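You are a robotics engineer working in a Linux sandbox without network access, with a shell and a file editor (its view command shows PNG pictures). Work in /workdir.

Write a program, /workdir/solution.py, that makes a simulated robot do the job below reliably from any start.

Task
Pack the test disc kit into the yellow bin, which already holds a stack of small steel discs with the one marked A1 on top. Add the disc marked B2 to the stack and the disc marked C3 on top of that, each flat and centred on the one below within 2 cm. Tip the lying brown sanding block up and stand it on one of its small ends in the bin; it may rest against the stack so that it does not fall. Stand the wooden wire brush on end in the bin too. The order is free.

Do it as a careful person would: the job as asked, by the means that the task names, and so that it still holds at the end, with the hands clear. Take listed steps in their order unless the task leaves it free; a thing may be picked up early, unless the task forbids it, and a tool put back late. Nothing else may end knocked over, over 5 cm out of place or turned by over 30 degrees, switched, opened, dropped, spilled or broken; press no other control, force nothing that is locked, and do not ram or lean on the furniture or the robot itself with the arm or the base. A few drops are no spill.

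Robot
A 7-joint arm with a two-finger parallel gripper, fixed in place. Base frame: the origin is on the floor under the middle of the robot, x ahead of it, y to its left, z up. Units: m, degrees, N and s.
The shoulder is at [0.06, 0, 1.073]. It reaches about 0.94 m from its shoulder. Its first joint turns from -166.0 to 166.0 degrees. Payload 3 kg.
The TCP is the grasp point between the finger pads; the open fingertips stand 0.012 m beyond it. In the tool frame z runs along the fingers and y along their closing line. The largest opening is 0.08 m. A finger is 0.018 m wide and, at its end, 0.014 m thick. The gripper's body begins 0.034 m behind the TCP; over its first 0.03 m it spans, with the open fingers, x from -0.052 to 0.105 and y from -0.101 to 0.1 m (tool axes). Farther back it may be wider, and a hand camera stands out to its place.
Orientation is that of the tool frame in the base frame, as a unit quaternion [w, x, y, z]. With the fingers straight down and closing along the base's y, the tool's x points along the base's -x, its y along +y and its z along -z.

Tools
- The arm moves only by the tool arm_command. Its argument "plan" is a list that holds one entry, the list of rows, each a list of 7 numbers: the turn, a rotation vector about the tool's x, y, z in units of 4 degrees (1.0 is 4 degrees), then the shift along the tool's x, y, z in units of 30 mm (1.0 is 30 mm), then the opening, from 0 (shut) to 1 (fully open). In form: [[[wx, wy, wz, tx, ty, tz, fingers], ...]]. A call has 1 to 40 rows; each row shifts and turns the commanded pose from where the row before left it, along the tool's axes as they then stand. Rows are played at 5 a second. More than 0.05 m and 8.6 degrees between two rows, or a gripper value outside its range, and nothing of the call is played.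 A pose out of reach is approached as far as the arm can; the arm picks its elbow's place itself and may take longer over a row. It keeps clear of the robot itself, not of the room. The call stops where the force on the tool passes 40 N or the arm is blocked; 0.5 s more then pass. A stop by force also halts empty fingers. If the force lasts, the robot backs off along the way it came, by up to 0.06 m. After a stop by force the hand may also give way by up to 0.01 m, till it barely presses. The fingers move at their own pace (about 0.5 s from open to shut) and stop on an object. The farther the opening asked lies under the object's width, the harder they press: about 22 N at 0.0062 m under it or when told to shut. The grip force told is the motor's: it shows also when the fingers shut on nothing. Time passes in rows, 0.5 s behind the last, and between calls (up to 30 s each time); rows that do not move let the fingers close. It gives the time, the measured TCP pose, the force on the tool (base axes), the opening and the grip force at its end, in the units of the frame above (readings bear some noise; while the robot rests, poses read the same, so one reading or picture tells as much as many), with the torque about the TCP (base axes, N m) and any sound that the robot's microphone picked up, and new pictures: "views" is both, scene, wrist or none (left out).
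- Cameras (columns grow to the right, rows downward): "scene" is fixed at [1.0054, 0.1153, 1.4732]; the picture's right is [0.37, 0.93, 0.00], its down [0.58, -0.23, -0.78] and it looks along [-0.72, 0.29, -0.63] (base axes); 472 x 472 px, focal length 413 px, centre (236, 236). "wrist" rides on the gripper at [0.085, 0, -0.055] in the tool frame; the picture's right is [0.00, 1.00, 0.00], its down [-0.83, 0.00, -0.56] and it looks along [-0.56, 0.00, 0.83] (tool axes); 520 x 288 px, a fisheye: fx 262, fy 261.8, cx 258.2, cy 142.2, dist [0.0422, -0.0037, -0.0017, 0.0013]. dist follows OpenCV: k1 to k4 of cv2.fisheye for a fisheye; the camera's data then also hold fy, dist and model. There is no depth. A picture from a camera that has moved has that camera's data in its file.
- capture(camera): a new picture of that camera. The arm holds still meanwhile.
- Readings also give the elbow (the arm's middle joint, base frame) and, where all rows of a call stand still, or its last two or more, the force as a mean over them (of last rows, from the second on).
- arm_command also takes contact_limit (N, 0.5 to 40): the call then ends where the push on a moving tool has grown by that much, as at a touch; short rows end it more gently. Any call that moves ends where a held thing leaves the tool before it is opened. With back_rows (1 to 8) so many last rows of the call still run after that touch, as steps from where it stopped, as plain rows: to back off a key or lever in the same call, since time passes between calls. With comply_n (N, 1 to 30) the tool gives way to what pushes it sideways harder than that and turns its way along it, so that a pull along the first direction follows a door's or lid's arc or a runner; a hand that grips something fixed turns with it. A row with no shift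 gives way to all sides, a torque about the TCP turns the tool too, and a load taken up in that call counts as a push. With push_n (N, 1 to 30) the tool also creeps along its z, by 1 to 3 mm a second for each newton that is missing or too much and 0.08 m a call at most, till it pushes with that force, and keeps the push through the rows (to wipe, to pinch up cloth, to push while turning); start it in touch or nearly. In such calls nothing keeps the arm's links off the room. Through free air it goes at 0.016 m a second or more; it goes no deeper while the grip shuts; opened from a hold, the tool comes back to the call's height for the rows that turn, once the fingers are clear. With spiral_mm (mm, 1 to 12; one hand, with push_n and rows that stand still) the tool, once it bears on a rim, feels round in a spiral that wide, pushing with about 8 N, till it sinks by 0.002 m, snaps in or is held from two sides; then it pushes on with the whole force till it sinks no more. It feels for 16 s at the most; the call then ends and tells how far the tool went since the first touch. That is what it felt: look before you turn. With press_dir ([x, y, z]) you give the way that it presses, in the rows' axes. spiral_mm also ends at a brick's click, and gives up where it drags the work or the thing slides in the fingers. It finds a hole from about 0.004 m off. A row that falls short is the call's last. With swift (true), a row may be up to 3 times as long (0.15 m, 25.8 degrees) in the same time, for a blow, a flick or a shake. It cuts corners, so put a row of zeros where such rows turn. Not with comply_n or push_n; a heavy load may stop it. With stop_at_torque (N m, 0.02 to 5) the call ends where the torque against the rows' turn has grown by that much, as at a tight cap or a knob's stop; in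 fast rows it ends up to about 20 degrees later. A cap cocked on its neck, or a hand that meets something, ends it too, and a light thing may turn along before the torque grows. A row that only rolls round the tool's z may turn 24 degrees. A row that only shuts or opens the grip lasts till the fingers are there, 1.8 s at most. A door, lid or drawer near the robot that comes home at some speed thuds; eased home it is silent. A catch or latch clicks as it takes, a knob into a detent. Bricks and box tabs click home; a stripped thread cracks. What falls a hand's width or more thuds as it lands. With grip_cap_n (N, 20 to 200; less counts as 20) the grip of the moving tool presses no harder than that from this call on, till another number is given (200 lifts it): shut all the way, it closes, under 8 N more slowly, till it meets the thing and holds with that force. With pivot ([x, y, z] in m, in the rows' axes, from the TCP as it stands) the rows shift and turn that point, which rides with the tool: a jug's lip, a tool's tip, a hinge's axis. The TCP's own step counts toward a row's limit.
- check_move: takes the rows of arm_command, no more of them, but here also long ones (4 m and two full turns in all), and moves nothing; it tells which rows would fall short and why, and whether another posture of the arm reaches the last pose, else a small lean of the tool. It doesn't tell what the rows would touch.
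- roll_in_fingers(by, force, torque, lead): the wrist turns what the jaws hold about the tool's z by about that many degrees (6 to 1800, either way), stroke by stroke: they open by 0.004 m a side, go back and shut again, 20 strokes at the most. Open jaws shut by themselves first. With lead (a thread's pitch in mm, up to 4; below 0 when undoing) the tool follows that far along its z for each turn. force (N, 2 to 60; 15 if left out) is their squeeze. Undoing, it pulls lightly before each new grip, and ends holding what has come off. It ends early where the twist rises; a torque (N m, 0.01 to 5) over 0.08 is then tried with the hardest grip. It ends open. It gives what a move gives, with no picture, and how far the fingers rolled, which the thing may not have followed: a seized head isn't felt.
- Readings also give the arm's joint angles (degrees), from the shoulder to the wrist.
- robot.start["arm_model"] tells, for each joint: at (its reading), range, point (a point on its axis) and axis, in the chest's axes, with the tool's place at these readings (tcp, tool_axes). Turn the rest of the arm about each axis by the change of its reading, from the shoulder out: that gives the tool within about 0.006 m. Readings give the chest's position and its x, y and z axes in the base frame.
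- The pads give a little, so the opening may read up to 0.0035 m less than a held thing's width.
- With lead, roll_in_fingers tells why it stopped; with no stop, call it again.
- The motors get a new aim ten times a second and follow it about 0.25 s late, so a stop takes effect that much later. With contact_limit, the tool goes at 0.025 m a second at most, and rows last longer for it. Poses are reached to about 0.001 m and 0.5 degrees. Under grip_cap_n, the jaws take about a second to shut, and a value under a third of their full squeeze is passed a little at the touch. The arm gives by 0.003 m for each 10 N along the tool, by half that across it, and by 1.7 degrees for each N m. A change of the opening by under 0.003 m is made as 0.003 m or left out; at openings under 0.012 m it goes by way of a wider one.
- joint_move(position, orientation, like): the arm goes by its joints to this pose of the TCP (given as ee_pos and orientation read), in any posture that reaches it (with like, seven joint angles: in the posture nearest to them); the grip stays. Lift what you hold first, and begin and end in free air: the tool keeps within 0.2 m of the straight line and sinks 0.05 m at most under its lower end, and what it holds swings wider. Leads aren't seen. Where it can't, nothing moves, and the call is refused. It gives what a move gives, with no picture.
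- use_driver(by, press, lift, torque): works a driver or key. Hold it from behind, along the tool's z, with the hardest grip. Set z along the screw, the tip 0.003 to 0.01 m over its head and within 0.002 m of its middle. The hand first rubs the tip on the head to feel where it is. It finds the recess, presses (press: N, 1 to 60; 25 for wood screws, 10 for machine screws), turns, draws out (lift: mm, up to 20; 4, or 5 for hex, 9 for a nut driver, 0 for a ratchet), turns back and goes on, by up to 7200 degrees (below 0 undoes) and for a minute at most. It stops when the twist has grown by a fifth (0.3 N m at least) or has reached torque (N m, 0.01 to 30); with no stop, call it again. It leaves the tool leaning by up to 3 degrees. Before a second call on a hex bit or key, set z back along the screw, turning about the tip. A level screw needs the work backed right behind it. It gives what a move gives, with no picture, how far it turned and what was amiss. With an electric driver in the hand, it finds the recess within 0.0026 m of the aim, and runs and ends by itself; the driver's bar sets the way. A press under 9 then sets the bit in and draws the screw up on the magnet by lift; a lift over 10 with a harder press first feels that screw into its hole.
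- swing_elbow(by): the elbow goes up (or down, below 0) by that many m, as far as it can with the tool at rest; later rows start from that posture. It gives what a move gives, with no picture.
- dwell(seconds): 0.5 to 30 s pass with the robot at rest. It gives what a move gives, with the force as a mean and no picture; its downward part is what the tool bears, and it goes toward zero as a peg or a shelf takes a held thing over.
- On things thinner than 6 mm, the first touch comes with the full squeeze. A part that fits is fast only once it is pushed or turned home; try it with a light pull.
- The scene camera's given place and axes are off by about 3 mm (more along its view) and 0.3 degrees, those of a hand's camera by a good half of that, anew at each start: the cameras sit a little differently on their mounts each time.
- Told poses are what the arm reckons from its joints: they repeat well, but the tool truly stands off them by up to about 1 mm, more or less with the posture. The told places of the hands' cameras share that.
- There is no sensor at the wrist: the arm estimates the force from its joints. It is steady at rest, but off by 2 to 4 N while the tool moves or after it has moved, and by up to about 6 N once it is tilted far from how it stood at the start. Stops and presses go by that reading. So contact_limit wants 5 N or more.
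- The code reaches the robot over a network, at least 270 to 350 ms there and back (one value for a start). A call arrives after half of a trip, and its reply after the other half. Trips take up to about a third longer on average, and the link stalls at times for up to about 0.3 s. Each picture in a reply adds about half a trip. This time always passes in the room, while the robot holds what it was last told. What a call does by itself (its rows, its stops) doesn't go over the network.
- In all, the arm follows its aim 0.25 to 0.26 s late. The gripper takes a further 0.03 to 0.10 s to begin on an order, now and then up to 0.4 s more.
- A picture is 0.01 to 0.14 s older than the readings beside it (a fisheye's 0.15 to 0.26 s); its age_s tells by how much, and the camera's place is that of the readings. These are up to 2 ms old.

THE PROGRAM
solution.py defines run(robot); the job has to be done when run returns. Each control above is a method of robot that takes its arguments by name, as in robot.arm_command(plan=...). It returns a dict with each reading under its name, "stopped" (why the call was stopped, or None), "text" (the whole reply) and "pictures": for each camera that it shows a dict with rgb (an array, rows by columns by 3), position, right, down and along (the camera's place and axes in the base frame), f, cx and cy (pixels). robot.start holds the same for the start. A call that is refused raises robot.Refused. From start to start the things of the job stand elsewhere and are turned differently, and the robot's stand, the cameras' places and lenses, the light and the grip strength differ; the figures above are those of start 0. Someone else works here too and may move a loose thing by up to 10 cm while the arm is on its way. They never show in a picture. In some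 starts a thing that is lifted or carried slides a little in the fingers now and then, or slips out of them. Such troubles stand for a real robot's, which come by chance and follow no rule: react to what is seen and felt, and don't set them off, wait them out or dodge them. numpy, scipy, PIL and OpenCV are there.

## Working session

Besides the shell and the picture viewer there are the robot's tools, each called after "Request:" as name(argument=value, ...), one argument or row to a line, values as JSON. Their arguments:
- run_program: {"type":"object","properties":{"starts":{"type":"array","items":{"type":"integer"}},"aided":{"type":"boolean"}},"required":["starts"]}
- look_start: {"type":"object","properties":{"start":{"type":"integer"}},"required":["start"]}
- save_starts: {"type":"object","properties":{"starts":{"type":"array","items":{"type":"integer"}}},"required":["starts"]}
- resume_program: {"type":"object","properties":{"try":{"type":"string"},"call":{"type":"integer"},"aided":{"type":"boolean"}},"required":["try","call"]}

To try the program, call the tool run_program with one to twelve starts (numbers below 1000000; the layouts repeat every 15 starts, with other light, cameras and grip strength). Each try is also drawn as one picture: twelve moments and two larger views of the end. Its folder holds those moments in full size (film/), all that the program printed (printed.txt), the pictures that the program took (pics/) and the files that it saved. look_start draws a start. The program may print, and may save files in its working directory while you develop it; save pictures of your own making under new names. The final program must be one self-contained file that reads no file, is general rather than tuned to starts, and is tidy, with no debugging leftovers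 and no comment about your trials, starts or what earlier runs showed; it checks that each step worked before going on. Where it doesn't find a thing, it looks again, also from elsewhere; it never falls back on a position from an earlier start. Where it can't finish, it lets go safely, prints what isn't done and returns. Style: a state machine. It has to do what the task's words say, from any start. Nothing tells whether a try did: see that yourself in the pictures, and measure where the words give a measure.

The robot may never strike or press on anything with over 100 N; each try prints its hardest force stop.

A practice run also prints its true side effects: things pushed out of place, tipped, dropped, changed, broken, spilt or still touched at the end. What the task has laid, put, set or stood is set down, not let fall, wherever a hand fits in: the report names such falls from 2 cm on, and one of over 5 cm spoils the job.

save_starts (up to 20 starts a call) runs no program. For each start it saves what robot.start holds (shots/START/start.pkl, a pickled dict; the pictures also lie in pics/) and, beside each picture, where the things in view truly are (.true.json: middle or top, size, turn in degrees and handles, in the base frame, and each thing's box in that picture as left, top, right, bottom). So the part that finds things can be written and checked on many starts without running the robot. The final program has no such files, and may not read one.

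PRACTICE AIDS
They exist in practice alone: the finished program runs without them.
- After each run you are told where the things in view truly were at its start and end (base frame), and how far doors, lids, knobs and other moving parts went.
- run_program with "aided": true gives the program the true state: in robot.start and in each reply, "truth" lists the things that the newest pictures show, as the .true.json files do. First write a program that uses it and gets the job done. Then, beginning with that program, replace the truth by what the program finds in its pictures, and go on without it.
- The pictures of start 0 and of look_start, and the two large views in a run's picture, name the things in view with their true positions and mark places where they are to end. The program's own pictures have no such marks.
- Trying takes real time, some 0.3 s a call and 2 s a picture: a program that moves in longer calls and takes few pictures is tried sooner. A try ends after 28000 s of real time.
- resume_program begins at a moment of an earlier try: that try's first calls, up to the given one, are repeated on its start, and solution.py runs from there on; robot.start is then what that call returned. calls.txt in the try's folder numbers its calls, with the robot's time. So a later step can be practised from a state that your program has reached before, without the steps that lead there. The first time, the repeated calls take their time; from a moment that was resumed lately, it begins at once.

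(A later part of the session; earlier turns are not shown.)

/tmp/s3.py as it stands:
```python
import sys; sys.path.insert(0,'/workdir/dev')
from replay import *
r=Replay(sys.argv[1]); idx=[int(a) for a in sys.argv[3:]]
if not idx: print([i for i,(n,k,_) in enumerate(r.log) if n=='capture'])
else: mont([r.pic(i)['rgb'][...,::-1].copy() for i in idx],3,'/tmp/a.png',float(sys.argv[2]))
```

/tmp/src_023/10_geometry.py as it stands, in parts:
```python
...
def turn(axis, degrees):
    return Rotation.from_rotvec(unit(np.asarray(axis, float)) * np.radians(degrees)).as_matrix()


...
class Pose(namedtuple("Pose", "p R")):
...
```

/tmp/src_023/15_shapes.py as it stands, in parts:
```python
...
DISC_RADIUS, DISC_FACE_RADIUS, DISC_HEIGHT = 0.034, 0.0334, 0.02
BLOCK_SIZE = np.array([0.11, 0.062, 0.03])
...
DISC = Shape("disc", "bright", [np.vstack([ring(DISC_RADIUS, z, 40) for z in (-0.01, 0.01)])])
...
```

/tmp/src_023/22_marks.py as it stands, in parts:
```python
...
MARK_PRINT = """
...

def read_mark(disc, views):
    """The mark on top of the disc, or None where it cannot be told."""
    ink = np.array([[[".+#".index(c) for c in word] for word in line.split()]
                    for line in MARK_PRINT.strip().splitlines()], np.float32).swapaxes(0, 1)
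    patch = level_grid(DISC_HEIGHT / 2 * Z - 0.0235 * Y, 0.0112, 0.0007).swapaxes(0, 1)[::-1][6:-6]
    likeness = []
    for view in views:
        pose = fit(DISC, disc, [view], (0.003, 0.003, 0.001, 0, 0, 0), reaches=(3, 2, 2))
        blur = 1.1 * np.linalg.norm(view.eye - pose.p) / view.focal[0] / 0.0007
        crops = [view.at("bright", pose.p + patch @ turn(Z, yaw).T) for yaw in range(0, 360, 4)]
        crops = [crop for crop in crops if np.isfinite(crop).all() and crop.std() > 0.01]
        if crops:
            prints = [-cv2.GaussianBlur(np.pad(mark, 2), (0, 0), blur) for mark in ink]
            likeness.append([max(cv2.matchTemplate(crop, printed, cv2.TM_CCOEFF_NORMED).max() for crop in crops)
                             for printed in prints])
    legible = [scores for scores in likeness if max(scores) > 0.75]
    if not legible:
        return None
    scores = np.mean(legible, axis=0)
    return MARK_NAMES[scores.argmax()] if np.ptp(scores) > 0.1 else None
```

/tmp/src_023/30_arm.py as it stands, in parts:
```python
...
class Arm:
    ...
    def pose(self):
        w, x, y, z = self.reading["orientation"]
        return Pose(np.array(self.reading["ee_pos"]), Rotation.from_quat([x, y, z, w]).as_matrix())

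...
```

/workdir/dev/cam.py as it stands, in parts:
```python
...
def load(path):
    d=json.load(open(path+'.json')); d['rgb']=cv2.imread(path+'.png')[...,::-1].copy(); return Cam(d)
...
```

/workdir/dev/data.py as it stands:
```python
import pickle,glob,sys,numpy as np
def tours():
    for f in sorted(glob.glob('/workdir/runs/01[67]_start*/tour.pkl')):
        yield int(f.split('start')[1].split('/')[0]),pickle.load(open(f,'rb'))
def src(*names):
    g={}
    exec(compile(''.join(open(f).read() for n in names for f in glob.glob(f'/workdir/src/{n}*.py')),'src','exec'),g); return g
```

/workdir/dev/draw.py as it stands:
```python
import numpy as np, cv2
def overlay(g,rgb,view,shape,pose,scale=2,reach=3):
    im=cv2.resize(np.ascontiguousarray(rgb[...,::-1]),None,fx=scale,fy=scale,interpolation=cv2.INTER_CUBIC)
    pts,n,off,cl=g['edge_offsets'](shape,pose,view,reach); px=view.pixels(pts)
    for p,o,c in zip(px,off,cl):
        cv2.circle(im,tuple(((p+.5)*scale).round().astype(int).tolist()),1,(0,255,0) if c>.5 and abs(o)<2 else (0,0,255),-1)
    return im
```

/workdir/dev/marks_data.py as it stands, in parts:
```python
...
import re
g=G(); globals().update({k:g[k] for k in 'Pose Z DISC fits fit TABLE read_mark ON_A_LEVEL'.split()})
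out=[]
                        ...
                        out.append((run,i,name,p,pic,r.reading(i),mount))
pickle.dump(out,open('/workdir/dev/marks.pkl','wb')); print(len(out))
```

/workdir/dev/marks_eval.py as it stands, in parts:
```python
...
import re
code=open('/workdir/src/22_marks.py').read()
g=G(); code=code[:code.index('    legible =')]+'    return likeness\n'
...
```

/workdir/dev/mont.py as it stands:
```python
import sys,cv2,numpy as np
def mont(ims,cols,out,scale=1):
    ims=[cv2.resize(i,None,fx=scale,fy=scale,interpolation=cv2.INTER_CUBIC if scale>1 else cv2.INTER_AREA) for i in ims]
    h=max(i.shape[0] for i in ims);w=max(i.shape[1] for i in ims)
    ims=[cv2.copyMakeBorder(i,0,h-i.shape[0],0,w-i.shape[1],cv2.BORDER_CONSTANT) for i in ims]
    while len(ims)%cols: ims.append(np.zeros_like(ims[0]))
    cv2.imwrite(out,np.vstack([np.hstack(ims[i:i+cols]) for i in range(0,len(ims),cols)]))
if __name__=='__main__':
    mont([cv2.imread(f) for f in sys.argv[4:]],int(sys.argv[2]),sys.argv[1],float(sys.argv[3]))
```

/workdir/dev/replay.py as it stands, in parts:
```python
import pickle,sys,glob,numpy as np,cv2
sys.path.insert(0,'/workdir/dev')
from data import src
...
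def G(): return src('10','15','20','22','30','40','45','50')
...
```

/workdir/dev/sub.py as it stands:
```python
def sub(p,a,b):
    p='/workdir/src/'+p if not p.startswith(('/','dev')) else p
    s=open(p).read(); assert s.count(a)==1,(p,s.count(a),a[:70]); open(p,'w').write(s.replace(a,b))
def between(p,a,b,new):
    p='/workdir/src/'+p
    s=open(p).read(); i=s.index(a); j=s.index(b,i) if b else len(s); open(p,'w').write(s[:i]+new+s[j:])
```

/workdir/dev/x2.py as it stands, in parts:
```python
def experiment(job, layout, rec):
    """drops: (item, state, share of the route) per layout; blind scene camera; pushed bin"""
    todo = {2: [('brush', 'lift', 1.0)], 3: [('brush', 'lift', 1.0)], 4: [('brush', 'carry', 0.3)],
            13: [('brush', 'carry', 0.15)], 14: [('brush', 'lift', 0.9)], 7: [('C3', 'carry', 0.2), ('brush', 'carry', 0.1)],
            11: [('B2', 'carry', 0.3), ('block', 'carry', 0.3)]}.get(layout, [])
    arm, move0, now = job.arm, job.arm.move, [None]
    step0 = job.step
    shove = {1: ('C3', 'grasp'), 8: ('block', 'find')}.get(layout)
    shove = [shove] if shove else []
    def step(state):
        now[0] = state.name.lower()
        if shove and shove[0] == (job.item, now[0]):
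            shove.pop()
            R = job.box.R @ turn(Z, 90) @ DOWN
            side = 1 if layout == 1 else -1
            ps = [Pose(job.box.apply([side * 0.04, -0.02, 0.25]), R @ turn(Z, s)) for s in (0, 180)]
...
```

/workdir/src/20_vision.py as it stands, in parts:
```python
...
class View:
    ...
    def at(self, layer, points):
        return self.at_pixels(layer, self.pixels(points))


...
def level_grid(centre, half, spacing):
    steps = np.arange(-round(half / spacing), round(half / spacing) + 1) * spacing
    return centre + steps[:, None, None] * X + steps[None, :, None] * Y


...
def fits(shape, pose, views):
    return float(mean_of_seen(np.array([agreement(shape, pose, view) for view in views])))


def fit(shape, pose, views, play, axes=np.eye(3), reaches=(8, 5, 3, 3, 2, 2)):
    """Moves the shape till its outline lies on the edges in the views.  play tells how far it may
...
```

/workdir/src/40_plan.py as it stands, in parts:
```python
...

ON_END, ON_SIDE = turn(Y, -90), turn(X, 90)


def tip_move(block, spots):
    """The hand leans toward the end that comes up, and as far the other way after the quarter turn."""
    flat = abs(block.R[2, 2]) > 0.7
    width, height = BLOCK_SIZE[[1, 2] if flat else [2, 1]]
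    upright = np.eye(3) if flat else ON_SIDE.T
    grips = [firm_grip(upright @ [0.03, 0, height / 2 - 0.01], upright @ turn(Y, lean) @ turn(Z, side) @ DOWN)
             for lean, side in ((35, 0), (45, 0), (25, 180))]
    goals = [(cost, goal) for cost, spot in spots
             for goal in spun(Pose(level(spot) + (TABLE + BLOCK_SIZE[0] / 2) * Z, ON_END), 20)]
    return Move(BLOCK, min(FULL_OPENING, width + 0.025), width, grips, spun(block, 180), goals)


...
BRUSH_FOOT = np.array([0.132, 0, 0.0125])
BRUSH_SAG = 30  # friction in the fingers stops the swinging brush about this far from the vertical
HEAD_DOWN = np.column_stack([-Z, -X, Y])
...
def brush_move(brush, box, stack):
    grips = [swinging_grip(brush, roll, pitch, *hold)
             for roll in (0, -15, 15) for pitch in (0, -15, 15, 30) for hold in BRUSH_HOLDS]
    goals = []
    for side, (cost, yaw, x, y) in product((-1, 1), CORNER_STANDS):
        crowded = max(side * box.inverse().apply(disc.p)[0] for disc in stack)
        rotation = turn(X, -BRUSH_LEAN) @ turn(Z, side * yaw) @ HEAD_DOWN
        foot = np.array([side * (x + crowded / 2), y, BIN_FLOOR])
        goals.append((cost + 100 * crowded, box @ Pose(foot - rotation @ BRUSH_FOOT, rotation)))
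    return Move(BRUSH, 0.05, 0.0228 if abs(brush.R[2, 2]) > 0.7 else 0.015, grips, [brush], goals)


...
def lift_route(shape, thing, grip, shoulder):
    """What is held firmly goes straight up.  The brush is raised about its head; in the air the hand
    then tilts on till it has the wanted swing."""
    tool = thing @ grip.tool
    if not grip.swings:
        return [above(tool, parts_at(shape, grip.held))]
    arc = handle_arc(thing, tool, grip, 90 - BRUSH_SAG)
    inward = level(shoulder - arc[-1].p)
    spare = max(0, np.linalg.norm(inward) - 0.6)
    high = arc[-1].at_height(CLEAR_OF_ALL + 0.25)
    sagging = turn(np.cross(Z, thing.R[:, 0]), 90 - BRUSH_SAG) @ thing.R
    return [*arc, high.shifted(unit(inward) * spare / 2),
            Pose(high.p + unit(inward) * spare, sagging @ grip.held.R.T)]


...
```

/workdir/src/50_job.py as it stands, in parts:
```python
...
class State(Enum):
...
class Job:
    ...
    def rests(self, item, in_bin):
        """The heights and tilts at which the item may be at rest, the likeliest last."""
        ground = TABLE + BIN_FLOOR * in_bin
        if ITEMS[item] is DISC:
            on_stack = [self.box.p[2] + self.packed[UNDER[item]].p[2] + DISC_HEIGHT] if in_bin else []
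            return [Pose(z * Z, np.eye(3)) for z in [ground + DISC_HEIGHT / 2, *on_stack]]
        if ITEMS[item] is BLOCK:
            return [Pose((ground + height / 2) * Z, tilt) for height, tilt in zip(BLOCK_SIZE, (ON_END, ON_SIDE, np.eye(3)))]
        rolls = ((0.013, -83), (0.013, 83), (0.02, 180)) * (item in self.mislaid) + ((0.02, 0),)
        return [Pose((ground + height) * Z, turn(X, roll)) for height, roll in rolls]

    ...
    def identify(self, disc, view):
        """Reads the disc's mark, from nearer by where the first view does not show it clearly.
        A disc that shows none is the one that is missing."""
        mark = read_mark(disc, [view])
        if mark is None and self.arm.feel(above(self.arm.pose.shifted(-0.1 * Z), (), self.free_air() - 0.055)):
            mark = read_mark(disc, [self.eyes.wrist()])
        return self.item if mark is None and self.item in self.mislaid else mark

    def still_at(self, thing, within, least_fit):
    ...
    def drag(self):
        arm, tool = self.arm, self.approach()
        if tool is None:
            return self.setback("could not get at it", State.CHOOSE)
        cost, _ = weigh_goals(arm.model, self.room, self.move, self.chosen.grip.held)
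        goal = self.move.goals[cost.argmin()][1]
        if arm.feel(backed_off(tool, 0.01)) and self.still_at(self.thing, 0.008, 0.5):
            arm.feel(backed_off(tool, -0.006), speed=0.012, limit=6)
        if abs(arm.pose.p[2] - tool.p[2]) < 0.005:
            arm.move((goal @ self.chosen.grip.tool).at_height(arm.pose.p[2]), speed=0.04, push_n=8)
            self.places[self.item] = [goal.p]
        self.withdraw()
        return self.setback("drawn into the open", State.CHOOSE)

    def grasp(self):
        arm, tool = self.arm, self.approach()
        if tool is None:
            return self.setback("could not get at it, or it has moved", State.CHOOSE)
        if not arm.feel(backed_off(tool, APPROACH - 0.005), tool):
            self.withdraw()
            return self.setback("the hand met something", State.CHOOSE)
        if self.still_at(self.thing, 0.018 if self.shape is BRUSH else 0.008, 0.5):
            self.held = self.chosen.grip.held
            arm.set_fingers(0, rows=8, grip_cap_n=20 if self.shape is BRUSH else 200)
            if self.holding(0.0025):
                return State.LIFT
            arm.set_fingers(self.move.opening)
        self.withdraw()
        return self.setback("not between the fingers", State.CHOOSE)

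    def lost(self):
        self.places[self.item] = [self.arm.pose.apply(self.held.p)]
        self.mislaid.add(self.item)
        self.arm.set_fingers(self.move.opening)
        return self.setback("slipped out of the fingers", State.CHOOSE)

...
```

```bash
cd /workdir; cat > /tmp/t4.py <<'EOF'
import sys; sys.path.insert(0,'/workdir/dev')
from replay import *
from scipy.spatial.transform import Rotation
g=G(); globals().update({k:g[k] for k in 'Pose Z Y DISC fit turn level_grid DISC_HEIGHT MARK_PRINT'.split()})
ink = np.array([[[".+#".index(c) for c in word] for word in line.split()] for line in MARK_PRINT.strip().splitlines()], np.float32).swapaxes(0, 1)
patch = level_grid(DISC_HEIGHT / 2 * Z - 0.0235 * Y, 0.0112, 0.0007).swapaxes(0, 1)[::-1][6:-6]
W={('021_start105',62),('025_start0',23),('025_start0',25),('020_start14',12),('024_start0',93),('025_start11',14),('025_start1',84)}
rows=[]
for run,i,name,p,pic,rd,mount in pickle.load(open('/workdir/dev/marks.pkl','rb')):
    if (run,i) not in W: continue
    v=g['View'](pic,(),mount); pose=fit(DISC,Pose(p,np.eye(3)),[v],g['ON_A_LEVEL'])
    blur = 1.1 * np.linalg.norm(v.eye - pose.p) / v.focal[0] / 0.0007
    crops=[v.at("bright", pose.p + patch @ turn(Z, yaw).T) for yaw in range(0, 360, 4)]
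    row=[]
    for m in ink:
        t=-cv2.GaussianBlur(np.pad(m, 2), (0, 0), blur); S=np.array([cv2.matchTemplate(c,t,cv2.TM_CCOEFF_NORMED) for c in crops]); k=np.unravel_index(np.nanargmax(S),S.shape)
        print(run,i,name,'%.2f'%S[k],k,end=' | ')
        for a in (crops[k[0]],np.pad(t,((2,3),(3,3)),mode='edge')): row.append(cv2.resize(cv2.normalize(a,None,0,255,cv2.NORM_MINMAX).astype(np.uint8),(198,126),interpolation=cv2.INTER_CUBIC))
    print(); rows.append(np.hstack(row))
cv2.imwrite('/tmp/a.png',np.vstack(rows))
EOF
python /tmp/t4.py | sed 's/np.int64//g'
```

```text
020_start14 12 B2 0.86 ((19), (2), (4)) | 020_start14 12 B2 0.75 ((19), (2), (3)) | 
021_start105 62 B2 0.83 ((34), (0), (2)) | 021_start105 62 B2 0.80 ((33), (0), (3)) | 
024_start0 93 C3 0.77 ((53), (1), (1)) | 024_start0 93 C3 0.89 ((52), (1), (2)) | 
025_start0 23 B2 0.85 ((33), (1), (5)) | 025_start0 23 B2 0.76 ((34), (1), (1)) | 
025_start0 25 B2 0.86 ((33), (0), (5)) | 025_start0 25 B2 0.76 ((33), (0), (3)) | 
025_start1 84 C3 0.48 ((12), (0), (7)) | 025_start1 84 C3 0.76 ((64), (1), (5)) | 
025_start11 14 B2 0.88 ((5), (1), (6)) | 025_start11 14 B2 0.76 ((6), (1), (2)) | 
```

View /tmp/a.png

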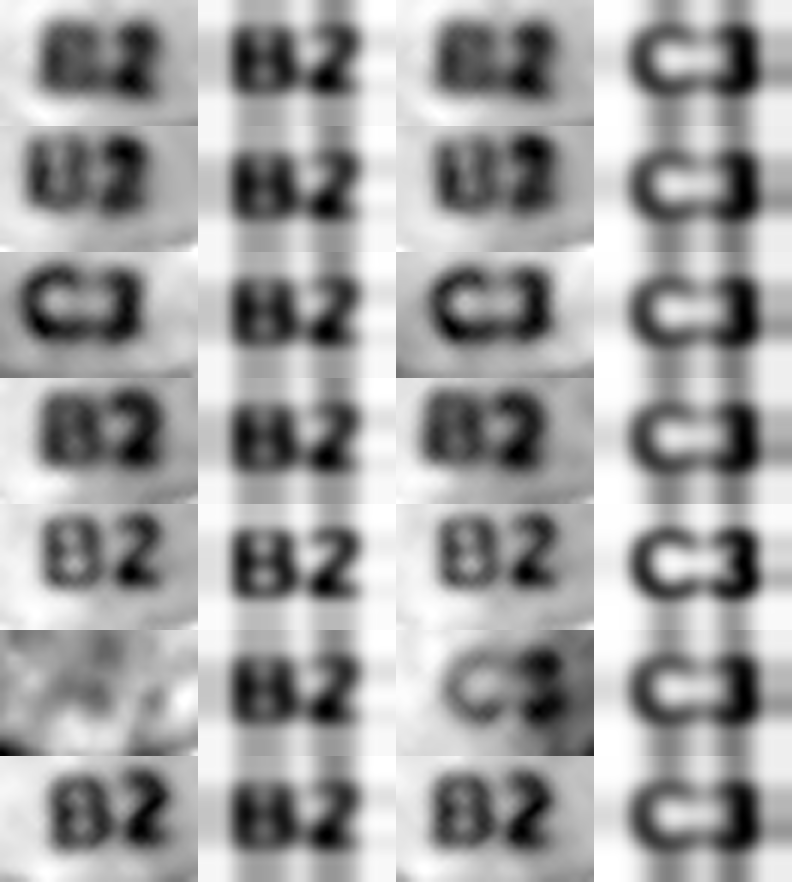

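```bash
cd /workdir; cat > /tmp/p6.py <<'EOF'
import sys; sys.path.insert(0,'/workdir/dev')
from sub import *
sub('22_marks.py','''    patch = level_grid(DISC_HEIGHT / 2 * Z - 0.0235 * Y, 0.0112, 0.0007).swapaxes(0, 1)[::-1][6:-6]
''','''    patch = level_grid(DISC_HEIGHT / 2 * Z - 0.0225 * Y, 0.0112, 0.0007).swapaxes(0, 1)[::-1][5:-5]
''')
sub('22_marks.py','''crops = [crop for crop in crops if''','''crops = [detail(crop) for crop in crops if''')
sub('22_marks.py','''prints = [-cv2.GaussianBlur(np.pad(mark, 2), (0, 0), blur) for mark in ink]''','''prints = [-detail(cv2.GaussianBlur(np.pad(mark, 6), (0, 0), blur))[4:-4, 4:-4] for mark in ink]''')
sub('22_marks.py','''def read_mark(''','''def detail(image):
    return image - cv2.GaussianBlur(image, (0, 0), 3)


def read_mark(''')
EOF
python /tmp/p6.py; export OMP_NUM_THREADS=1; for v in "(0, 0), 3)=>(0, 0), 2)" "(0, 0), 3)=>(0, 0), 3)" "(0, 0), 3)=>(0, 0), 5)" "blur = 1.1=>blur = 0.9" "blur = 1.1=>blur = 1.3"; do (echo "$v"; python dev/marks_eval.py "$v" | head -9) > "/tmp/o_$RANDOM.txt" & done; wait; cat /tmp/o_*.txt; rm /tmp/o_*.txt
```

```text
blur = 1.1=>blur = 1.3
0 0.2 9 right [0.33 0.35 0.42 0.87] margin [-0.08 -0.07 -0.03  0.22] unread 3
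0.2 0.26 2 right [0.89 0.89 0.89 0.89] margin [0.18 0.18 0.18 0.19] unread 0
0.26 0.33 100 right [0.83 0.84 0.86 0.9 ] margin [0.08 0.11 0.16 0.23] unread 2
0.15 0.33 0.41 025_start1 207 C3
0.15 0.44 0.45 025_start1 69 C3
0.15 0.61 0.45 025_start1 103 C3
0.31 0.86 0.78 021_start105 62 B2
0.31 0.87 0.77 025_start0 23 B2
0.30 0.89 0.78 025_start2 12 B2
blur = 1.1=>blur = 0.9
0 0.2 9 right [0.3  0.31 0.36 0.91] margin [-0.09 -0.08 -0.06  0.22] unread 3
0.2 0.26 2 right [0.88 0.88 0.89 0.9 ] margin [0.16 0.16 0.17 0.18] unread 0
0.26 0.33 100 right [0.81 0.83 0.85 0.91] margin [0.08 0.08 0.14 0.25] unread 4
0.15 0.30 0.38 025_start1 207 C3
0.15 0.38 0.43 025_start1 69 C3
0.15 0.62 0.47 025_start1 103 C3
0.31 0.85 0.78 025_start0 23 B2
0.31 0.87 0.79 021_start105 62 B2
0.30 0.82 0.74 020_start14 12 B2
(0, 0), 3)=>(0, 0), 2)
0 0.2 9 right [0.29 0.3  0.33 0.88] margin [-0.1  -0.09 -0.08  0.23] unread 3
0.2 0.26 2 right [0.88 0.88 0.88 0.89] margin [0.18 0.18 0.18 0.2 ] unread 0
0.26 0.33 100 right [0.84 0.85 0.86 0.9 ] margin [0.08 0.1  0.16 0.24] unread 2
0.15 0.29 0.39 025_start1 207 C3
0.15 0.34 0.42 025_start1 69 C3
0.15 0.62 0.49 025_start1 103 C3
0.31 0.86 0.78 025_start0 23 B2
0.30 0.84 0.75 020_start14 12 B2
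0.31 0.87 0.77 021_start105 62 B2
(0, 0), 3)=>(0, 0), 3)
0 0.2 9 right [0.31 0.32 0.39 0.9 ] margin [-0.09 -0.08 -0.05  0.22] unread 3
0.2 0.26 2 right [0.89 0.9  0.9  0.91] margin [0.17 0.17 0.17 0.19] unread 0
0.26 0.33 100 right [0.86 0.87 0.88 0.91] margin [0.09 0.11 0.16 0.24] unread 2
0.15 0.31 0.40 025_start1 207 C3
0.15 0.41 0.45 025_start1 69 C3
0.15 0.62 0.46 025_start1 103 C3
0.31 0.88 0.79 021_start105 62 B2
0.31 0.87 0.78 025_start0 23 B2
0.30 0.87 0.76 020_start14 12 B2
(0, 0), 3)=>(0, 0), 5)
0 0.2 9 right [0.35 0.37 0.45 0.89] margin [-0.02 -0.01  0.02  0.21] unread 3
0.2 0.26 2 right [0.91 0.91 0.92 0.92] margin [0.18 0.19 0.19 0.2 ] unread 0
0.26 0.33 100 right [0.86 0.88 0.9  0.92] margin [0.09 0.14 0.17 0.23] unread 1
0.15 0.35 0.37 025_start1 207 C3
0.15 0.48 0.44 025_start1 69 C3
0.15 0.56 0.43 025_start1 103 C3
0.31 0.89 0.80 021_start105 62 B2
0.31 0.90 0.77 025_start0 23 B2
0.30 0.92 0.79 025_start2 12 B2
```

```bash
cd /workdir; cat > /tmp/p7.py <<'EOF'
import sys; sys.path.insert(0,'/workdir/dev')
from sub import *
sub('22_marks.py','(0, 0), 3)','(0, 0), 5)')
sub('22_marks.py','np.ptp(scores) > 0.1 ','np.ptp(scores) > 0.07 ')
sub('50_job.py','''        return self.item if mark is None and self.item in self.mislaid else mark
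''','''        return self.item if mark is None and self.item in self.mislaid and fits(DISC, disc, [view]) > 0.88 else mark
''')
sub('50_job.py','((0.013, -83), (0.013, 83), (0.02, 180))','((0.013, -83), (0.013, 83))')
sub('50_job.py','"could not get at it", State.CHOOSE','"could not get at it", State.CHECK')
sub('50_job.py','"could not get at it, or it has moved", State.CHOOSE','"could not get at it, or it has moved", State.CHECK')
sub('50_job.py','"the hand met something", State.CHOOSE','"the hand met something", State.CHECK')
sub('50_job.py','"slipped out of the fingers", State.CHOOSE','"slipped out of the fingers", State.CHECK')
sub('40_plan.py','''    sagging = turn(np.cross(Z, thing.R[:, 0]), 90 - BRUSH_SAG) @ thing.R
''','''    sagging = turn(np.cross(Z, thing.R[:, 0]), 90 - BRUSH_SAG * lies_flat(thing)) @ thing.R
''')
sub('40_plan.py','0.0228 if abs(brush.R[2, 2]) > 0.7 else 0.015','0.0228 if lies_flat(brush) else 0.0145')
sub('40_plan.py','''    flat = abs(block.R[2, 2]) > 0.7
    width, height = BLOCK_SIZE[[1, 2] if flat else [2, 1]]
    upright = np.eye(3) if flat else ON_SIDE.T
''','''    width, height = BLOCK_SIZE[[1, 2] if lies_flat(block) else [2, 1]]
    upright = np.eye(3) if lies_flat(block) else ON_SIDE.T
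''')
sub('40_plan.py','''ON_END, ON_SIDE = turn(Y, -90), turn(X, 90)

''','''ON_END, ON_SIDE = turn(Y, -90), turn(X, 90)


def lies_flat(thing):
    return abs(thing.R[2, 2]) > 0.7

''')
sub('40_plan.py','BRUSH_SAG = 30  # friction in the fingers stops the swinging brush about this far from the vertical','BRUSH_SAG = 30  # held by its edges, the swinging brush stops about this far from the vertical')
EOF
python /tmp/p7.py; cat > /tmp/p8.py <<'EOF'
import sys; sys.path.insert(0,'/workdir/dev')
from sub import *
s=open('/workdir/dev/x2.py').read()
a=s.index('    todo = {'); b=s.index('    arm, move0')
s=s[:a]+'''    todo = {3: [('brush', 'lift', 1.0)], 14: [('brush', 'lift', 0.9)], 13: [('brush', 'lift', 0.95)]}.get(layout, [])
'''+s[b:]
s=s.replace("(0, 12)","()").replace(", 8: ('block', 'find')","")
open('/workdir/dev/x2.py','w').write(s)
EOF
python /tmp/p8.py; ./build.sh dev dev/x2.py
```

```text
1541 solution.py
```

Request:
run_program(
  starts=[1,3,14,13,1005,1007,1009,1010,1011,1012,1014,1016],
  aided=true,
)

```text
start 1: the program ran to its end; ended at 392 s after 210 calls; force stops 0; side effects: none; picture: runs/026_start1/film.png
truly, at the start (base frame, m): steel test disc middle [0.553, 0.393, 0.81], turned -88.0 degrees; steel test disc middle [0.246, 0.505, 0.874], turned -30.0 degrees; steel test disc middle [0.42, 0.593, 0.81], turned -101.0 degrees; sanding block middle [0.427, 0.273, 0.815], turned 175.0 degrees; parts bin middle [0.307, 0.47, 0.862], turned 60.0 degrees; wire brush middle [0.643, 0.569, 0.82], turned 143.0 degrees; steel test disc middle [0.246, 0.505, 0.854], turned -30.0 degrees; steel test disc middle [0.247, 0.505, 0.834], turned -30.0 degrees; steel test disc middle [0.247, 0.505, 0.814], turned -30.0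 degrees
truly, at the end (base frame, m): steel test disc middle [0.274, 0.516, 0.894], turned -89.0 degrees; steel test disc middle [0.276, 0.516, 0.874], turned -12.0 degrees; steel test disc middle [0.421, 0.594, 0.81], turned -101.0 degrees; sanding block middle [0.376, 0.495, 0.859], turned -16.0 degrees; parts bin middle [0.344, 0.501, 0.862], turned 78.0 degrees; wire brush middle [0.257, 0.573, 0.937], turned -10.0 degrees; steel test disc middle [0.276, 0.516, 0.854], turned -12.0 degrees; steel test disc middle [0.276, 0.516, 0.834], turned -12.0 degrees; steel test disc middle [0.276, 0.516, 0.814], turned -12.0 degrees; kitchen scale tare button middle [0.36, 0.707, 0.819], slid to -0.0 (shut 0.0, open 0.002); kitchen scale middle [0.382, 0.806, 0.809], turned -45.0 degrees
truly, parts that move: kitchen scale tare button slides from 0 (shut) to 2 (open) mm: -0 at the start, -0 to -0 on the way, -0 at the end; mould cleaner bottle trigger turns from 0 (shut) to 20 (open) degrees: -0 at the start, -0 to -0 on the way, -0 at the end
B2: not between the fingers
C3: the hand met something
C3: could not get at it, or it has moved
C3: no room for the hand
C3: could not get at it, or it has moved
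C3: no room for the hand
packed ['A1', 'B2', 'block', 'brush']

start 3: the program ran to its end; ended at 322 s after 166 calls; force stops 0; side effects: none; picture: runs/026_start3/film.png
truly, at the start (base frame, m): steel test disc middle [0.561, 0.408, 0.81], turned -159.0 degrees; steel test disc middle [0.207, 0.51, 0.874], turned -35.0 degrees; steel test disc middle [0.388, 0.578, 0.81], turned -82.0 degrees; sanding block middle [0.527, 0.166, 0.815], turned -8.0 degrees; parts bin middle [0.264, 0.47, 0.862], turned 55.0 degrees; wire brush middle [0.555, 0.527, 0.82], turned -42.0 degrees
truly, at the end (base frame, m): steel test disc middle [0.207, 0.511, 0.894], turned -114.0 degrees; steel test disc middle [0.207, 0.51, 0.874], turned -35.0 degrees; steel test disc middle [0.208, 0.511, 0.914], turned -142.0 degrees; sanding block middle [0.29, 0.452, 0.859], turned -36.0 degrees; parts bin middle [0.264, 0.47, 0.862], turned 55.0 degrees; wire brush middle [0.437, 0.465, 0.82], turned -45.0 degrees; steel test disc middle [0.207, 0.51, 0.854], turned -35.0 degrees; steel test disc middle [0.207, 0.51, 0.834], turned -35.0 degrees; lid middle [0.551, 0.75, 0.904], turned -57.0 degrees; kitchen scale tare button middle [0.254, 0.671, 0.819], slid to -0.0 (shut 0.0, open 0.002); steel test disc middle [0.207, 0.51, 0.814], turned -35.0 degrees; lid middle [0.636, 0.665, 0.904], turned -37.0 degrees; tool steel powder jar middle [0.551, 0.75, 0.854], turned -57.0 degrees; stainless steel powder jar middle [0.636, 0.665, 0.854], turned -37.0 degrees; kitchen scale middle [0.275, 0.771, 0.809], turned -45.0 degrees; sponge middle [0.693, 0.524, 0.816]
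truly, parts that move: kitchen scale tare button slides from 0 (shut) to 2 (open) mm: -0 at the start, -0 to -0 on the way, -0 at the end; mould cleaner bottle trigger turns from 0 (shut) to 20 (open) degrees: -0 at the start, -0 to -0 on the way, -0 at the end
brush: slipped out of the fingers
brush: no room for the hand
brush: no room for the hand
brush: no room for the hand
packed ['A1', 'B2', 'C3', 'block']

start 14: the program ran to its end; ended at 542 s after 282 calls; force stops 0; side effects: wire brush was dropped, not set down; picture: runs/026_start14/film.png
truly, at the start (base frame, m): steel test disc middle [0.578, 0.421, 0.81], turned 74.0 degrees; steel test disc middle [0.3, 0.367, 0.874], turned 94.0 degrees; steel test disc middle [0.391, 0.658, 0.81], turned 60.0 degrees; sanding block middle [0.509, 0.309, 0.815], turned -148.0 degrees; parts bin middle [0.295, 0.436, 0.862], turned -176.0 degrees; wire brush middle [0.579, 0.537, 0.82], turned -45.0 degrees; steel test disc middle [0.3, 0.367, 0.854], turned 94.0 degrees; steel test disc middle [0.3, 0.367, 0.834], turned 94.0 degrees
truly, at the end (base frame, m): steel test disc middle [0.3, 0.366, 0.894], turned 74.0 degrees; steel test disc middle [0.3, 0.367, 0.874], turned 94.0 degrees; steel test disc middle [0.3, 0.365, 0.914], turned 31.0 degrees; sanding block middle [0.292, 0.47, 0.859], turned -86.0 degrees; parts bin middle [0.295, 0.436, 0.862], turned -176.0 degrees; wire brush middle [0.418, 0.506, 0.818], turned -63.0 degrees; steel test disc middle [0.3, 0.367, 0.854], turned 94.0 degrees; steel test disc middle [0.3, 0.367, 0.834], turned 94.0 degrees; steel test disc middle [0.3, 0.367, 0.814], turned 94.0 degrees; kitchen scale tare button middle [0.289,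 0.707, 0.819], slid to -0.0 (shut 0.0, open 0.002)
truly, parts that move: kitchen scale tare button slides from 0 (shut) to 2 (open) mm: -0 at the start, -0 to -0 on the way, -0 at the end
block: could not get at it, or it has moved
brush: slipped out of the fingers
brush: could not get at it
brush: could not get at it
brush: could not get at it
brush: could not get at it, or it has moved
brush: could not get at it
brush: could not get at it, or it has moved
brush: could not get at it
packed ['A1', 'B2', 'C3', 'block']

start 13: the program ran to its end; ended at 331 s after 166 calls; force stops 0; side effects: wire brush was dropped, not set down; picture: runs/026_start13/film.png
truly, at the start (base frame, m): steel test disc middle [0.614, 0.43, 0.81], turned -111.0 degrees; steel test disc middle [0.198, 0.511, 0.874], turned -21.0 degrees; steel test disc middle [0.42, 0.684, 0.81], turned 121.0 degrees; sanding block middle [0.44, 0.342, 0.815], turned -95.0 degrees; parts bin middle [0.264, 0.486, 0.862], turned 69.0 degrees; wire brush middle [0.626, 0.598, 0.82], turned -42.0 degrees; steel test disc middle [0.198, 0.511, 0.854], turned -21.0 degrees; steel test disc middle [0.198, 0.511, 0.834], turned -21.0 degrees; steel test disc middle [0.198, 0.511, 0.814], turned -21.0 degrees
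truly, at the end (base frame, m): steel test disc middle [0.198, 0.512, 0.894], turned -81.0 degrees; steel test disc middle [0.198, 0.511, 0.874], turned -21.0 degrees; steel test disc middle [0.198, 0.511, 0.914], turned 166.0 degrees; sanding block middle [0.294, 0.475, 0.859], turned 152.0 degrees; parts bin middle [0.264, 0.486, 0.862], turned 69.0 degrees; wire brush middle [0.423, 0.531, 0.814], turned -48.0 degrees; steel test disc middle [0.198, 0.511, 0.854], turned -21.0 degrees; kitchen scale tare button middle [0.324, 0.742, 0.819], slid to -0.0 (shut 0.0, open 0.002); steel test disc middle [0.198, 0.511, 0.834], turned -21.0 degrees; steel test disc middle [0.198, 0.511, 0.814], turned -21.0 degrees; kitchen scale middle [0.346, 0.842, 0.809], turned -45.0 degrees; lid middle [0.622, 0.82, 0.904], turned -57.0 degrees; lid middle [0.707, 0.736, 0.904], turned -37.0 degrees; tool steel powder jar middle [0.622, 0.82, 0.854], turned -57.0 degrees; stainless steel powder jar middle [0.707, 0.736, 0.854], turned -37.0 degrees
truly, parts that move: kitchen scale tare button slides from 0 (shut) to 2 (open) mm: -0 at the start, -0 to -0 on the way, -0 at the end
brush: slipped out of the fingers
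brush: no room for the hand
brush: no room for the hand
brush: no room for the hand
packed ['A1', 'B2', 'C3', 'block']

start 1005: the program ran to its end; ended at 342 s after 171 calls; force stops 0; side effects: none; picture: runs/026_start1005/film.png
truly, at the start (base frame, m): steel test disc middle [0.44, 0.745, 0.81], turned 133.0 degrees; steel test disc middle [0.109, 0.595, 0.874], turned 89.0 degrees; steel test disc middle [0.327, 0.554, 0.81], turned -151.0 degrees; sanding block middle [0.578, 0.247, 0.815], turned -180.0 degrees; parts bin middle [0.11, 0.665, 0.862], turned 179.0 degrees; wire brush middle [0.528, 0.513, 0.82], turned -157.0 degrees
truly, at the end (base frame, m): steel test disc middle [0.109, 0.594, 0.894], turned -92.0 degrees; steel test disc middle [0.109, 0.595, 0.874], turned 89.0 degrees; steel test disc middle [0.108, 0.595, 0.914], turned -151.0 degrees; sanding block middle [0.112, 0.697, 0.859], turned -86.0 degrees; parts bin middle [0.11, 0.665, 0.862], turned 179.0 degrees; wire brush middle [0.057, 0.566, 0.937], turned 92.0 degrees; steel test disc middle [0.109, 0.595, 0.854], turned 89.0 degrees; steel test disc middle [0.109, 0.595, 0.834], turned 89.0 degrees; steel test disc middle [0.109, 0.595, 0.814], turned 89.0 degrees
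truly, parts that move: kitchen scale tare button slides from 0 (shut) to 2 (open) mm: -0 at the start, -0 to -0 on the way, -0 at the end; mould cleaner bottle trigger turns from 0 (shut) to 20 (open) degrees: -0 at the start, -0 to -0 on the way, -0 at the end
block: could not get at it, or it has moved
packed ['A1', 'B2', 'C3', 'block', 'brush']

start 1007: the program ran to its end; ended at 315 s after 156 calls; force stops 0; side effects: none; picture: runs/026_start1007/film.png
truly, at the start (base frame, m): steel test disc middle [0.6, 0.241, 0.81], turned -169.0 degrees; steel test disc middle [0.305, 0.508, 0.874], turned 145.0 degrees; steel test disc middle [0.45, 0.627, 0.81], turned 29.0 degrees; sanding block middle [0.407, 0.269, 0.815], turned 16.0 degrees; parts bin middle [0.248, 0.548, 0.862], turned -125.0 degrees; wire brush middle [0.58, 0.472, 0.82], turned -134.0 degrees
truly, at the end (base frame, m): steel test disc middle [0.305, 0.508, 0.894], turned -94.0 degrees; steel test disc middle [0.305, 0.508, 0.874], turned 145.0 degrees; steel test disc middle [0.305, 0.508, 0.914], turned 29.0 degrees; sanding block middle [0.222, 0.568, 0.859], turned -32.0 degrees; parts bin middle [0.248, 0.548, 0.862], turned -125.0 degrees; wire brush middle [0.36, 0.533, 0.937], turned 142.0 degrees; steel test disc middle [0.305, 0.508, 0.854], turned 145.0 degrees; steel test disc middle [0.305, 0.508, 0.834], turned 145.0 degrees; steel test disc middle [0.305, 0.508, 0.814], turned 145.0 degrees; kitchen scale tare button middle [0.325, 0.671, 0.819], slid to -0.0 (shut 0.0, open 0.002)
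truly, parts that move: kitchen scale tare button slides from 0 (shut) to 2 (open) mm: -0 at the start, -0 to -0 on the way, -0 at the end
packed ['A1', 'B2', 'C3', 'block', 'brush']

start 1009: the program ran to its end; ended at 302 s after 161 calls; force stops 0; side effects: none; picture: runs/026_start1009/film.png
truly, at the start (base frame, m): steel test disc middle [0.424, 0.241, 0.81], turned 3.0 degrees; steel test disc middle [0.184, 0.495, 0.874], turned -45.0 degrees; steel test disc middle [0.323, 0.549, 0.81], turned 83.0 degrees; sanding block middle [0.604, 0.157, 0.815], turned 5.0 degrees; parts bin middle [0.233, 0.445, 0.862], turned 45.0 degrees; wire brush middle [0.555, 0.527, 0.82], turned -42.0 degrees; steel test disc middle [0.184, 0.495, 0.854], turned -45.0 degrees; steel test disc middle [0.184, 0.495, 0.834], turned -45.0 degrees
truly, at the end (base frame, m): steel test disc middle [0.184, 0.496, 0.894], turned -12.0 degrees; steel test disc middle [0.184, 0.495, 0.874], turned -45.0 degrees; steel test disc middle [0.183, 0.496, 0.914], turned 8.0 degrees; sanding block middle [0.255, 0.423, 0.859], turned -42.0 degrees; parts bin middle [0.233, 0.445, 0.862], turned 45.0 degrees; wire brush middle [0.127, 0.48, 0.937], turned -41.0 degrees; steel test disc middle [0.184, 0.495, 0.854], turned -45.0 degrees; steel test disc middle [0.184, 0.495, 0.834], turned -45.0 degrees; steel test disc middle [0.184, 0.495, 0.814], turned -45.0 degrees; kitchen scale tare button middle [0.254, 0.671, 0.819], slid to -0.0 (shut 0.0, open 0.002); kitchen scale middle [0.276, 0.771, 0.809], turned -45.0 degrees
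truly, parts that move: kitchen scale tare button slides from 0 (shut) to 2 (open) mm: -0 at the start, -0 to -0 on the way, -0 at the end; mould cleaner bottle trigger turns from 0 (shut) to 20 (open) degrees: -0 at the start, -0 to -0 on the way, -0 at the end
packed ['A1', 'B2', 'C3', 'block', 'brush']

start 1010: the program ran to its end; ended at 337 s after 171 calls; force stops 0; side effects: none; picture: runs/026_start1010/film.png
truly, at the start (base frame, m): steel test disc middle [0.499, 0.301, 0.81], turned 52.0 degrees; steel test disc middle [0.238, 0.558, 0.874], turned -138.0 degrees; steel test disc middle [0.431, 0.727, 0.81], turned 37.0 degrees; sanding block middle [0.404, 0.182, 0.815], turned 95.0 degrees; parts bin middle [0.185, 0.512, 0.862], turned -48.0 degrees; wire brush middle [0.549, 0.472, 0.82], turned -45.0 degrees; steel test disc middle [0.238, 0.558, 0.854], turned -138.0 degrees; steel test disc middle [0.237, 0.558, 0.834], turned -138.0 degrees; steel test disc middle [0.237, 0.558, 0.814], turned -138.0 degrees
truly, at the end (base frame, m): steel test disc middle [0.238, 0.559, 0.894], turned 67.0 degrees; steel test disc middle [0.238, 0.559, 0.874], turned -138.0 degrees; steel test disc middle [0.238, 0.558, 0.914], turned 82.0 degrees; sanding block middle [0.161, 0.493, 0.859], turned 44.0 degrees; parts bin middle [0.185, 0.512, 0.862], turned -48.0 degrees; wire brush middle [0.226, 0.617, 0.937], turned -133.0 degrees; steel test disc middle [0.238, 0.558, 0.854], turned -138.0 degrees; steel test disc middle [0.237, 0.558, 0.834], turned -138.0 degrees; steel test disc middle [0.237, 0.558, 0.814], turned -138.0 degrees; kitchen scale tare button middle [0.254, 0.671, 0.819], slid to -0.0 (shut 0.0,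 open 0.002)
truly, parts that move: kitchen scale tare button slides from 0 (shut) to 2 (open) mm: -0 at the start, -0 to -0 on the way, -0 at the end
block: could not get at it, or it has moved
packed ['A1', 'B2', 'C3', 'block', 'brush']

start 1011: the program ran to its end; ended at 302 s after 153 calls; force stops 0; side effects: none; picture: runs/026_start1011/film.png
truly, at the start (base frame, m): steel test disc middle [0.485, 0.475, 0.81], turned 143.0 degrees; steel test disc middle [0.208, 0.467, 0.874], turned 112.0 degrees; steel test disc middle [0.36, 0.603, 0.81], turned 18.0 degrees; sanding block middle [0.406, 0.331, 0.815], turned -20.0 degrees; parts bin middle [0.182, 0.532, 0.862], turned -158.0 degrees; wire brush middle [0.617, 0.405, 0.82], turned 47.0 degrees; steel test disc middle [0.208, 0.467, 0.854], turned 112.0 degrees
truly, at the end (base frame, m): steel test disc middle [0.208, 0.468, 0.894], turned 173.0 degrees; steel test disc middle [0.209, 0.467, 0.874], turned 112.0 degrees; steel test disc middle [0.207, 0.47, 0.914], turned -12.0 degrees; sanding block middle [0.17, 0.56, 0.859], turned -65.0 degrees; parts bin middle [0.182, 0.532, 0.862], turned -158.0 degrees; wire brush middle [0.267, 0.458, 0.936], turned 113.0 degrees; steel test disc middle [0.208, 0.467, 0.854], turned 112.0 degrees; steel test disc middle [0.208, 0.467, 0.834], turned 112.0 degrees; steel test disc middle [0.208, 0.467, 0.814], turned 112.0 degrees
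truly, parts that move: kitchen scale tare button slides from 0 (shut) to 2 (open) mm: -0 at the start, -0 to -0 on the way, -0 at the end; mould cleaner bottle trigger turns from 0 (shut) to 20 (open) degrees: -0 at the start, -0 to -0 on the way, -0 at the end
packed ['A1', 'B2', 'C3', 'block', 'brush']

start 1012: the program ran to its end; ended at 366 s after 193 calls; force stops 0; side effects: none; picture: runs/026_start1012/film.png
truly, at the start (base frame, m): steel test disc middle [0.564, 0.29, 0.81], turned 99.0 degrees; steel test disc middle [0.115, 0.47, 0.874], turned 52.0 degrees; steel test disc middle [0.466, 0.537, 0.81], turned -122.0 degrees; sanding block middle [0.245, 0.39, 0.815], turned 56.0 degrees; parts bin middle [0.158, 0.525, 0.862], turned 142.0 degrees; wire brush middle [0.52, 0.635, 0.82], turned -49.0 degrees
truly, at the end (base frame, m): steel test disc middle [0.113, 0.469, 0.894], turned 129.0 degrees; steel test disc middle [0.115, 0.47, 0.874], turned 52.0 degrees; steel test disc middle [0.114, 0.469, 0.914], turned -122.0 degrees; sanding block middle [0.178, 0.55, 0.859], turned -129.0 degrees; parts bin middle [0.158, 0.525, 0.862], turned 142.0 degrees; wire brush middle [0.137, 0.414, 0.936], turned 54.0 degrees; steel test disc middle [0.115, 0.47, 0.854], turned 52.0 degrees; steel test disc middle [0.115, 0.47, 0.834], turned 52.0 degrees; steel test disc middle [0.115, 0.47, 0.814], turned 52.0 degrees; kitchen scale tare button middle [0.254, 0.742, 0.819], slid to -0.0 (shut 0.0, open 0.002)
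truly, parts that move: kitchen scale tare button slides from 0 (shut) to 2 (open) mm: -0 at the start, -0 to -0 on the way, -0 at the end; mould cleaner bottle trigger turns from 0 (shut) to 20 (open) degrees: -0 at the start, -0 to -0 on the way, -0 at the end
B2: could not get at it, or it has moved
block: drawn into the open
packed ['A1', 'B2', 'C3', 'block', 'brush']

start 1014: the program ran to its end; ended at 302 s after 155 calls; force stops 0; side effects: none; picture: runs/026_start1014/film.png
truly, at the start (base frame, m): steel test disc middle [0.571, -0.021, 0.81], turned -84.0 degrees; steel test disc middle [0.539, 0.409, 0.874], turned -130.0 degrees; steel test disc middle [0.709, 0.176, 0.81], turned 92.0 degrees; sanding block middle [0.483, -0.14, 0.815], turned 89.0 degrees; parts bin middle [0.493, 0.356, 0.862], turned -40.0 degrees; wire brush middle [0.758, -0.062, 0.82], turned -79.0 degrees
truly, at the end (base frame, m): steel test disc middle [0.539, 0.412, 0.894], turned -24.0 degrees; steel test disc middle [0.539, 0.409, 0.874], turned -130.0 degrees; steel test disc middle [0.539, 0.412, 0.914], turned 61.0 degrees; sanding block middle [0.474, 0.335, 0.859], turned -123.0 degrees; parts bin middle [0.493, 0.356, 0.862], turned -40.0 degrees; wire brush middle [0.596, 0.399, 0.937], turned -131.0 degrees; steel test disc middle [0.539, 0.409, 0.854], turned -130.0 degrees; steel test disc middle [0.538, 0.409, 0.834], turned -130.0 degrees; steel test disc middle [0.538, 0.409, 0.814], turned -130.0 degrees; kitchen scale tare button middle [0.704, 0.295, 0.819], slid to -0.0 (shut 0.0, open 0.002); kitchen scale middle [0.79, 0.35, 0.809], turned -90.0 degrees
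truly, parts that move: kitchen scale tare button slides from 0 (shut) to 2 (open) mm: -0 at the start, -0 to -0 on the way, -0 at the end
packed ['A1', 'B2', 'C3', 'block', 'brush']

start 1016: the program ran to its end; ended at 302 s after 155 calls; force stops 0; side effects: none; picture: runs/026_start1016/film.png
truly, at the start (base frame, m): steel test disc middle [0.504, 0.408, 0.81], turned 24.0 degrees; steel test disc middle [0.204, 0.465, 0.874], turned -80.0 degrees; steel test disc middle [0.408, 0.671, 0.81], turned -154.0 degrees; sanding block middle [0.566, 0.255, 0.815], turned -35.0 degrees; parts bin middle [0.216, 0.396, 0.862], turned 10.0 degrees; wire brush middle [0.543, 0.538, 0.82], turned -40.0 degrees; steel test disc middle [0.204, 0.465, 0.854], turned -80.0 degrees; steel test disc middle [0.204, 0.465, 0.834], turned -80.0 degrees; steel test disc middle [0.204, 0.465, 0.814], turned -80.0 degrees
truly, at the end (base frame, m): steel test disc middle [0.204, 0.466, 0.894], turned 24.0 degrees; steel test disc middle [0.204, 0.465, 0.874], turned -80.0 degrees; steel test disc middle [0.204, 0.467, 0.914], turned 176.0 degrees; sanding block middle [0.221, 0.367, 0.859], turned -71.0 degrees; parts bin middle [0.216, 0.396, 0.862], turned 10.0 degrees; wire brush middle [0.149, 0.486, 0.937], turned -87.0 degrees; steel test disc middle [0.204, 0.465, 0.854], turned -80.0 degrees; steel test disc middle [0.204, 0.465, 0.834], turned -80.0 degrees; steel test disc middle [0.204, 0.465, 0.814], turned -80.0 degrees; kitchen scale tare button middle [0.254, 0.671, 0.819], slid to -0.0 (shut 0.0, open 0.002)
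truly, parts that move: kitchen scale tare button slides from 0 (shut) to 2 (open) mm: -0 at the start, -0 to -0 on the way, -0 at the end; mould cleaner bottle trigger turns from 0 (shut) to 20 (open) degrees: -0 at the start, -0 to -0 on the way, -0 at the end
packed ['A1', 'B2', 'C3', 'block', 'brush']
```

```bash
cd /workdir; awk '/SHOVED/{f=1} f' runs/026_start1/trace.txt | grep -v " block \| brush " | cut -c1-150 | head -24; for s in 3 13; do awk '/DROP/{f=1} f' runs/026_start$s/trace.txt | cut -c1-150 | head -6; done; python /tmp/s3.py 026_start1 1
```

```text
SHOVED
    75 arm_command STOP stopped in row 3: the force on the tool changed by as much a [0.4209, 0.594, 0.88] [1.0, -0.9, 1.8] 0.0799
78 t=144 C3 GRASP -> CHECK miss [-0.9, -0.5, 0.0] tilt 0 w 0.0799 dis0.95
82 t=152 C3 CHECK -> CHOOSE  bin0.91 dis1.00
84 t=155 C3 FIND -> PLAN miss [-0.6, -0.1, 0.0] tilt 0 w 0.0799 dis1.00 dis0.52 dis0.14 dis0.22
88 t=160 C3 PLAN -> GRASP miss [-0.5, -0.1, 0.0] tilt 0 w 0.0799 cost 1.87 crowd 0.88 lean 9 held [-0.99  1.  ] 
92 t=172 C3 GRASP -> CHECK miss [-0.5, -0.1, 0.0] tilt 0 w 0.0799 dis0.38
98 t=180 C3 CHECK -> CHOOSE  bin0.96 dis1.00
100 t=182 C3 FIND -> PLAN miss [-0.5, -0.1, 0.0] tilt 0 w 0.0799 dis1.00 dis0.48 dis0.18 dis0.32
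104 t=187 C3 PLAN -> CHOOSE miss [-0.5, -0.0, 0.0] tilt 0 w 0.0799 
    125 arm_command STOP stopped in row 6: the force on the tool changed by as much a [0.4297, 0.2695, 0.886] [-0.2, -2.1, 3.5] 0.0614
    150 arm_command STOP stopped in row 6: the force on the tool changed by as much a [0.3748, 0.4954, 0.9015] [0.5, -1.1, 2.5] 0.0294
161 t=297 C3 FIND -> PLAN miss [-0.5, 0.2, 0.0] tilt 0 w 0.0795 dis1.00 dis0.14 dis0.68 dis0.35
165 t=302 C3 PLAN -> GRASP miss [-0.2, 0.0, 0.0] tilt 0 w 0.0795 cost 6.85 crowd 5.53 lean 18 held [-0.95  1.  ] 
169 t=314 C3 GRASP -> CHECK miss [-0.2, 0.0, 0.0] tilt 0 w 0.0795 dis0.73
175 t=322 C3 CHECK -> CHOOSE  bin0.94 dis1.00 san1.00 san1.00
177 t=325 C3 FIND -> PLAN miss [-0.5, -0.2, 0.0] tilt 0 w 0.0795 dis1.00 dis0.46 dis0.22 dis0.34
181 t=330 C3 PLAN -> CHOOSE miss [-0.6, -0.0, 0.0] tilt 0 w 0.0795 
    202 arm_command STOP stopped in row 12: the force on the tool changed by as much  [0.2355, 0.5775, 1.0457] [0.0, -1.5, 0.1] 0.0224
real 659
DROP at [0.493 0.417 1.195]
    141 SOUND
143 t=284 brush LIFT -> CHECK miss [88.8, -77.9, 274.1] tilt 0 slid [0. 0. 0.] [0. 0. 0.] w 0.0502 
147 t=289 brush CHECK -> CHOOSE  bin0.95 dis1.00 dis0.30 san1.00 san1.00
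150 t=294 brush FIND -> PLAN miss [0.7, -0.7, 0.0] tilt 0 w 0.0799 wir0.37 wir1.00 wir0.56 wir0.36 wir0.55
154 t=300 brush PLAN -> CHOOSE miss [0.2, 0.3, 0.0] tilt 0 w 0.0799 
DROP at [0.515 0.435 1.194]
    141 SOUND
143 t=295 brush LIFT -> CHECK miss [123.4, -111.6, 275.5] tilt 83 slid [0. 0. 0.] [0. 0. 0.] w 0.0498 
147 t=301 brush CHECK -> CHOOSE  bin0.96 dis1.00 san1.00 san1.00
150 t=306 brush FIND -> PLAN miss [-0.3, 2.8, -1.0] tilt 83 w 0.0799 wir0.99 wir0.61 wir0.92 wir0.95 wir0.32
154 t=311 brush PLAN -> CHOOSE miss [0.2, 1.5, -1.0] tilt 83 w 0.0799 
[0, 2, 4, 6, 8, 10, 12, 14, 16, 20, 22, 27, 29, 31, 35, 37, 40, 43, 52, 54, 56, 58, 60, 62, 73, 79, 81, 83, 85, 87, 91, 95, 97, 99, 101, 103, 105, 107, 109, 113, 115, 118, 121, 130, 132, 134, 138, 140, 143, 146, 155, 157, 160, 162, 164, 168, 172, 174, 176, 178, 180, 182, 184, 186, 190, 192, 195, 198, 207, 209]
```

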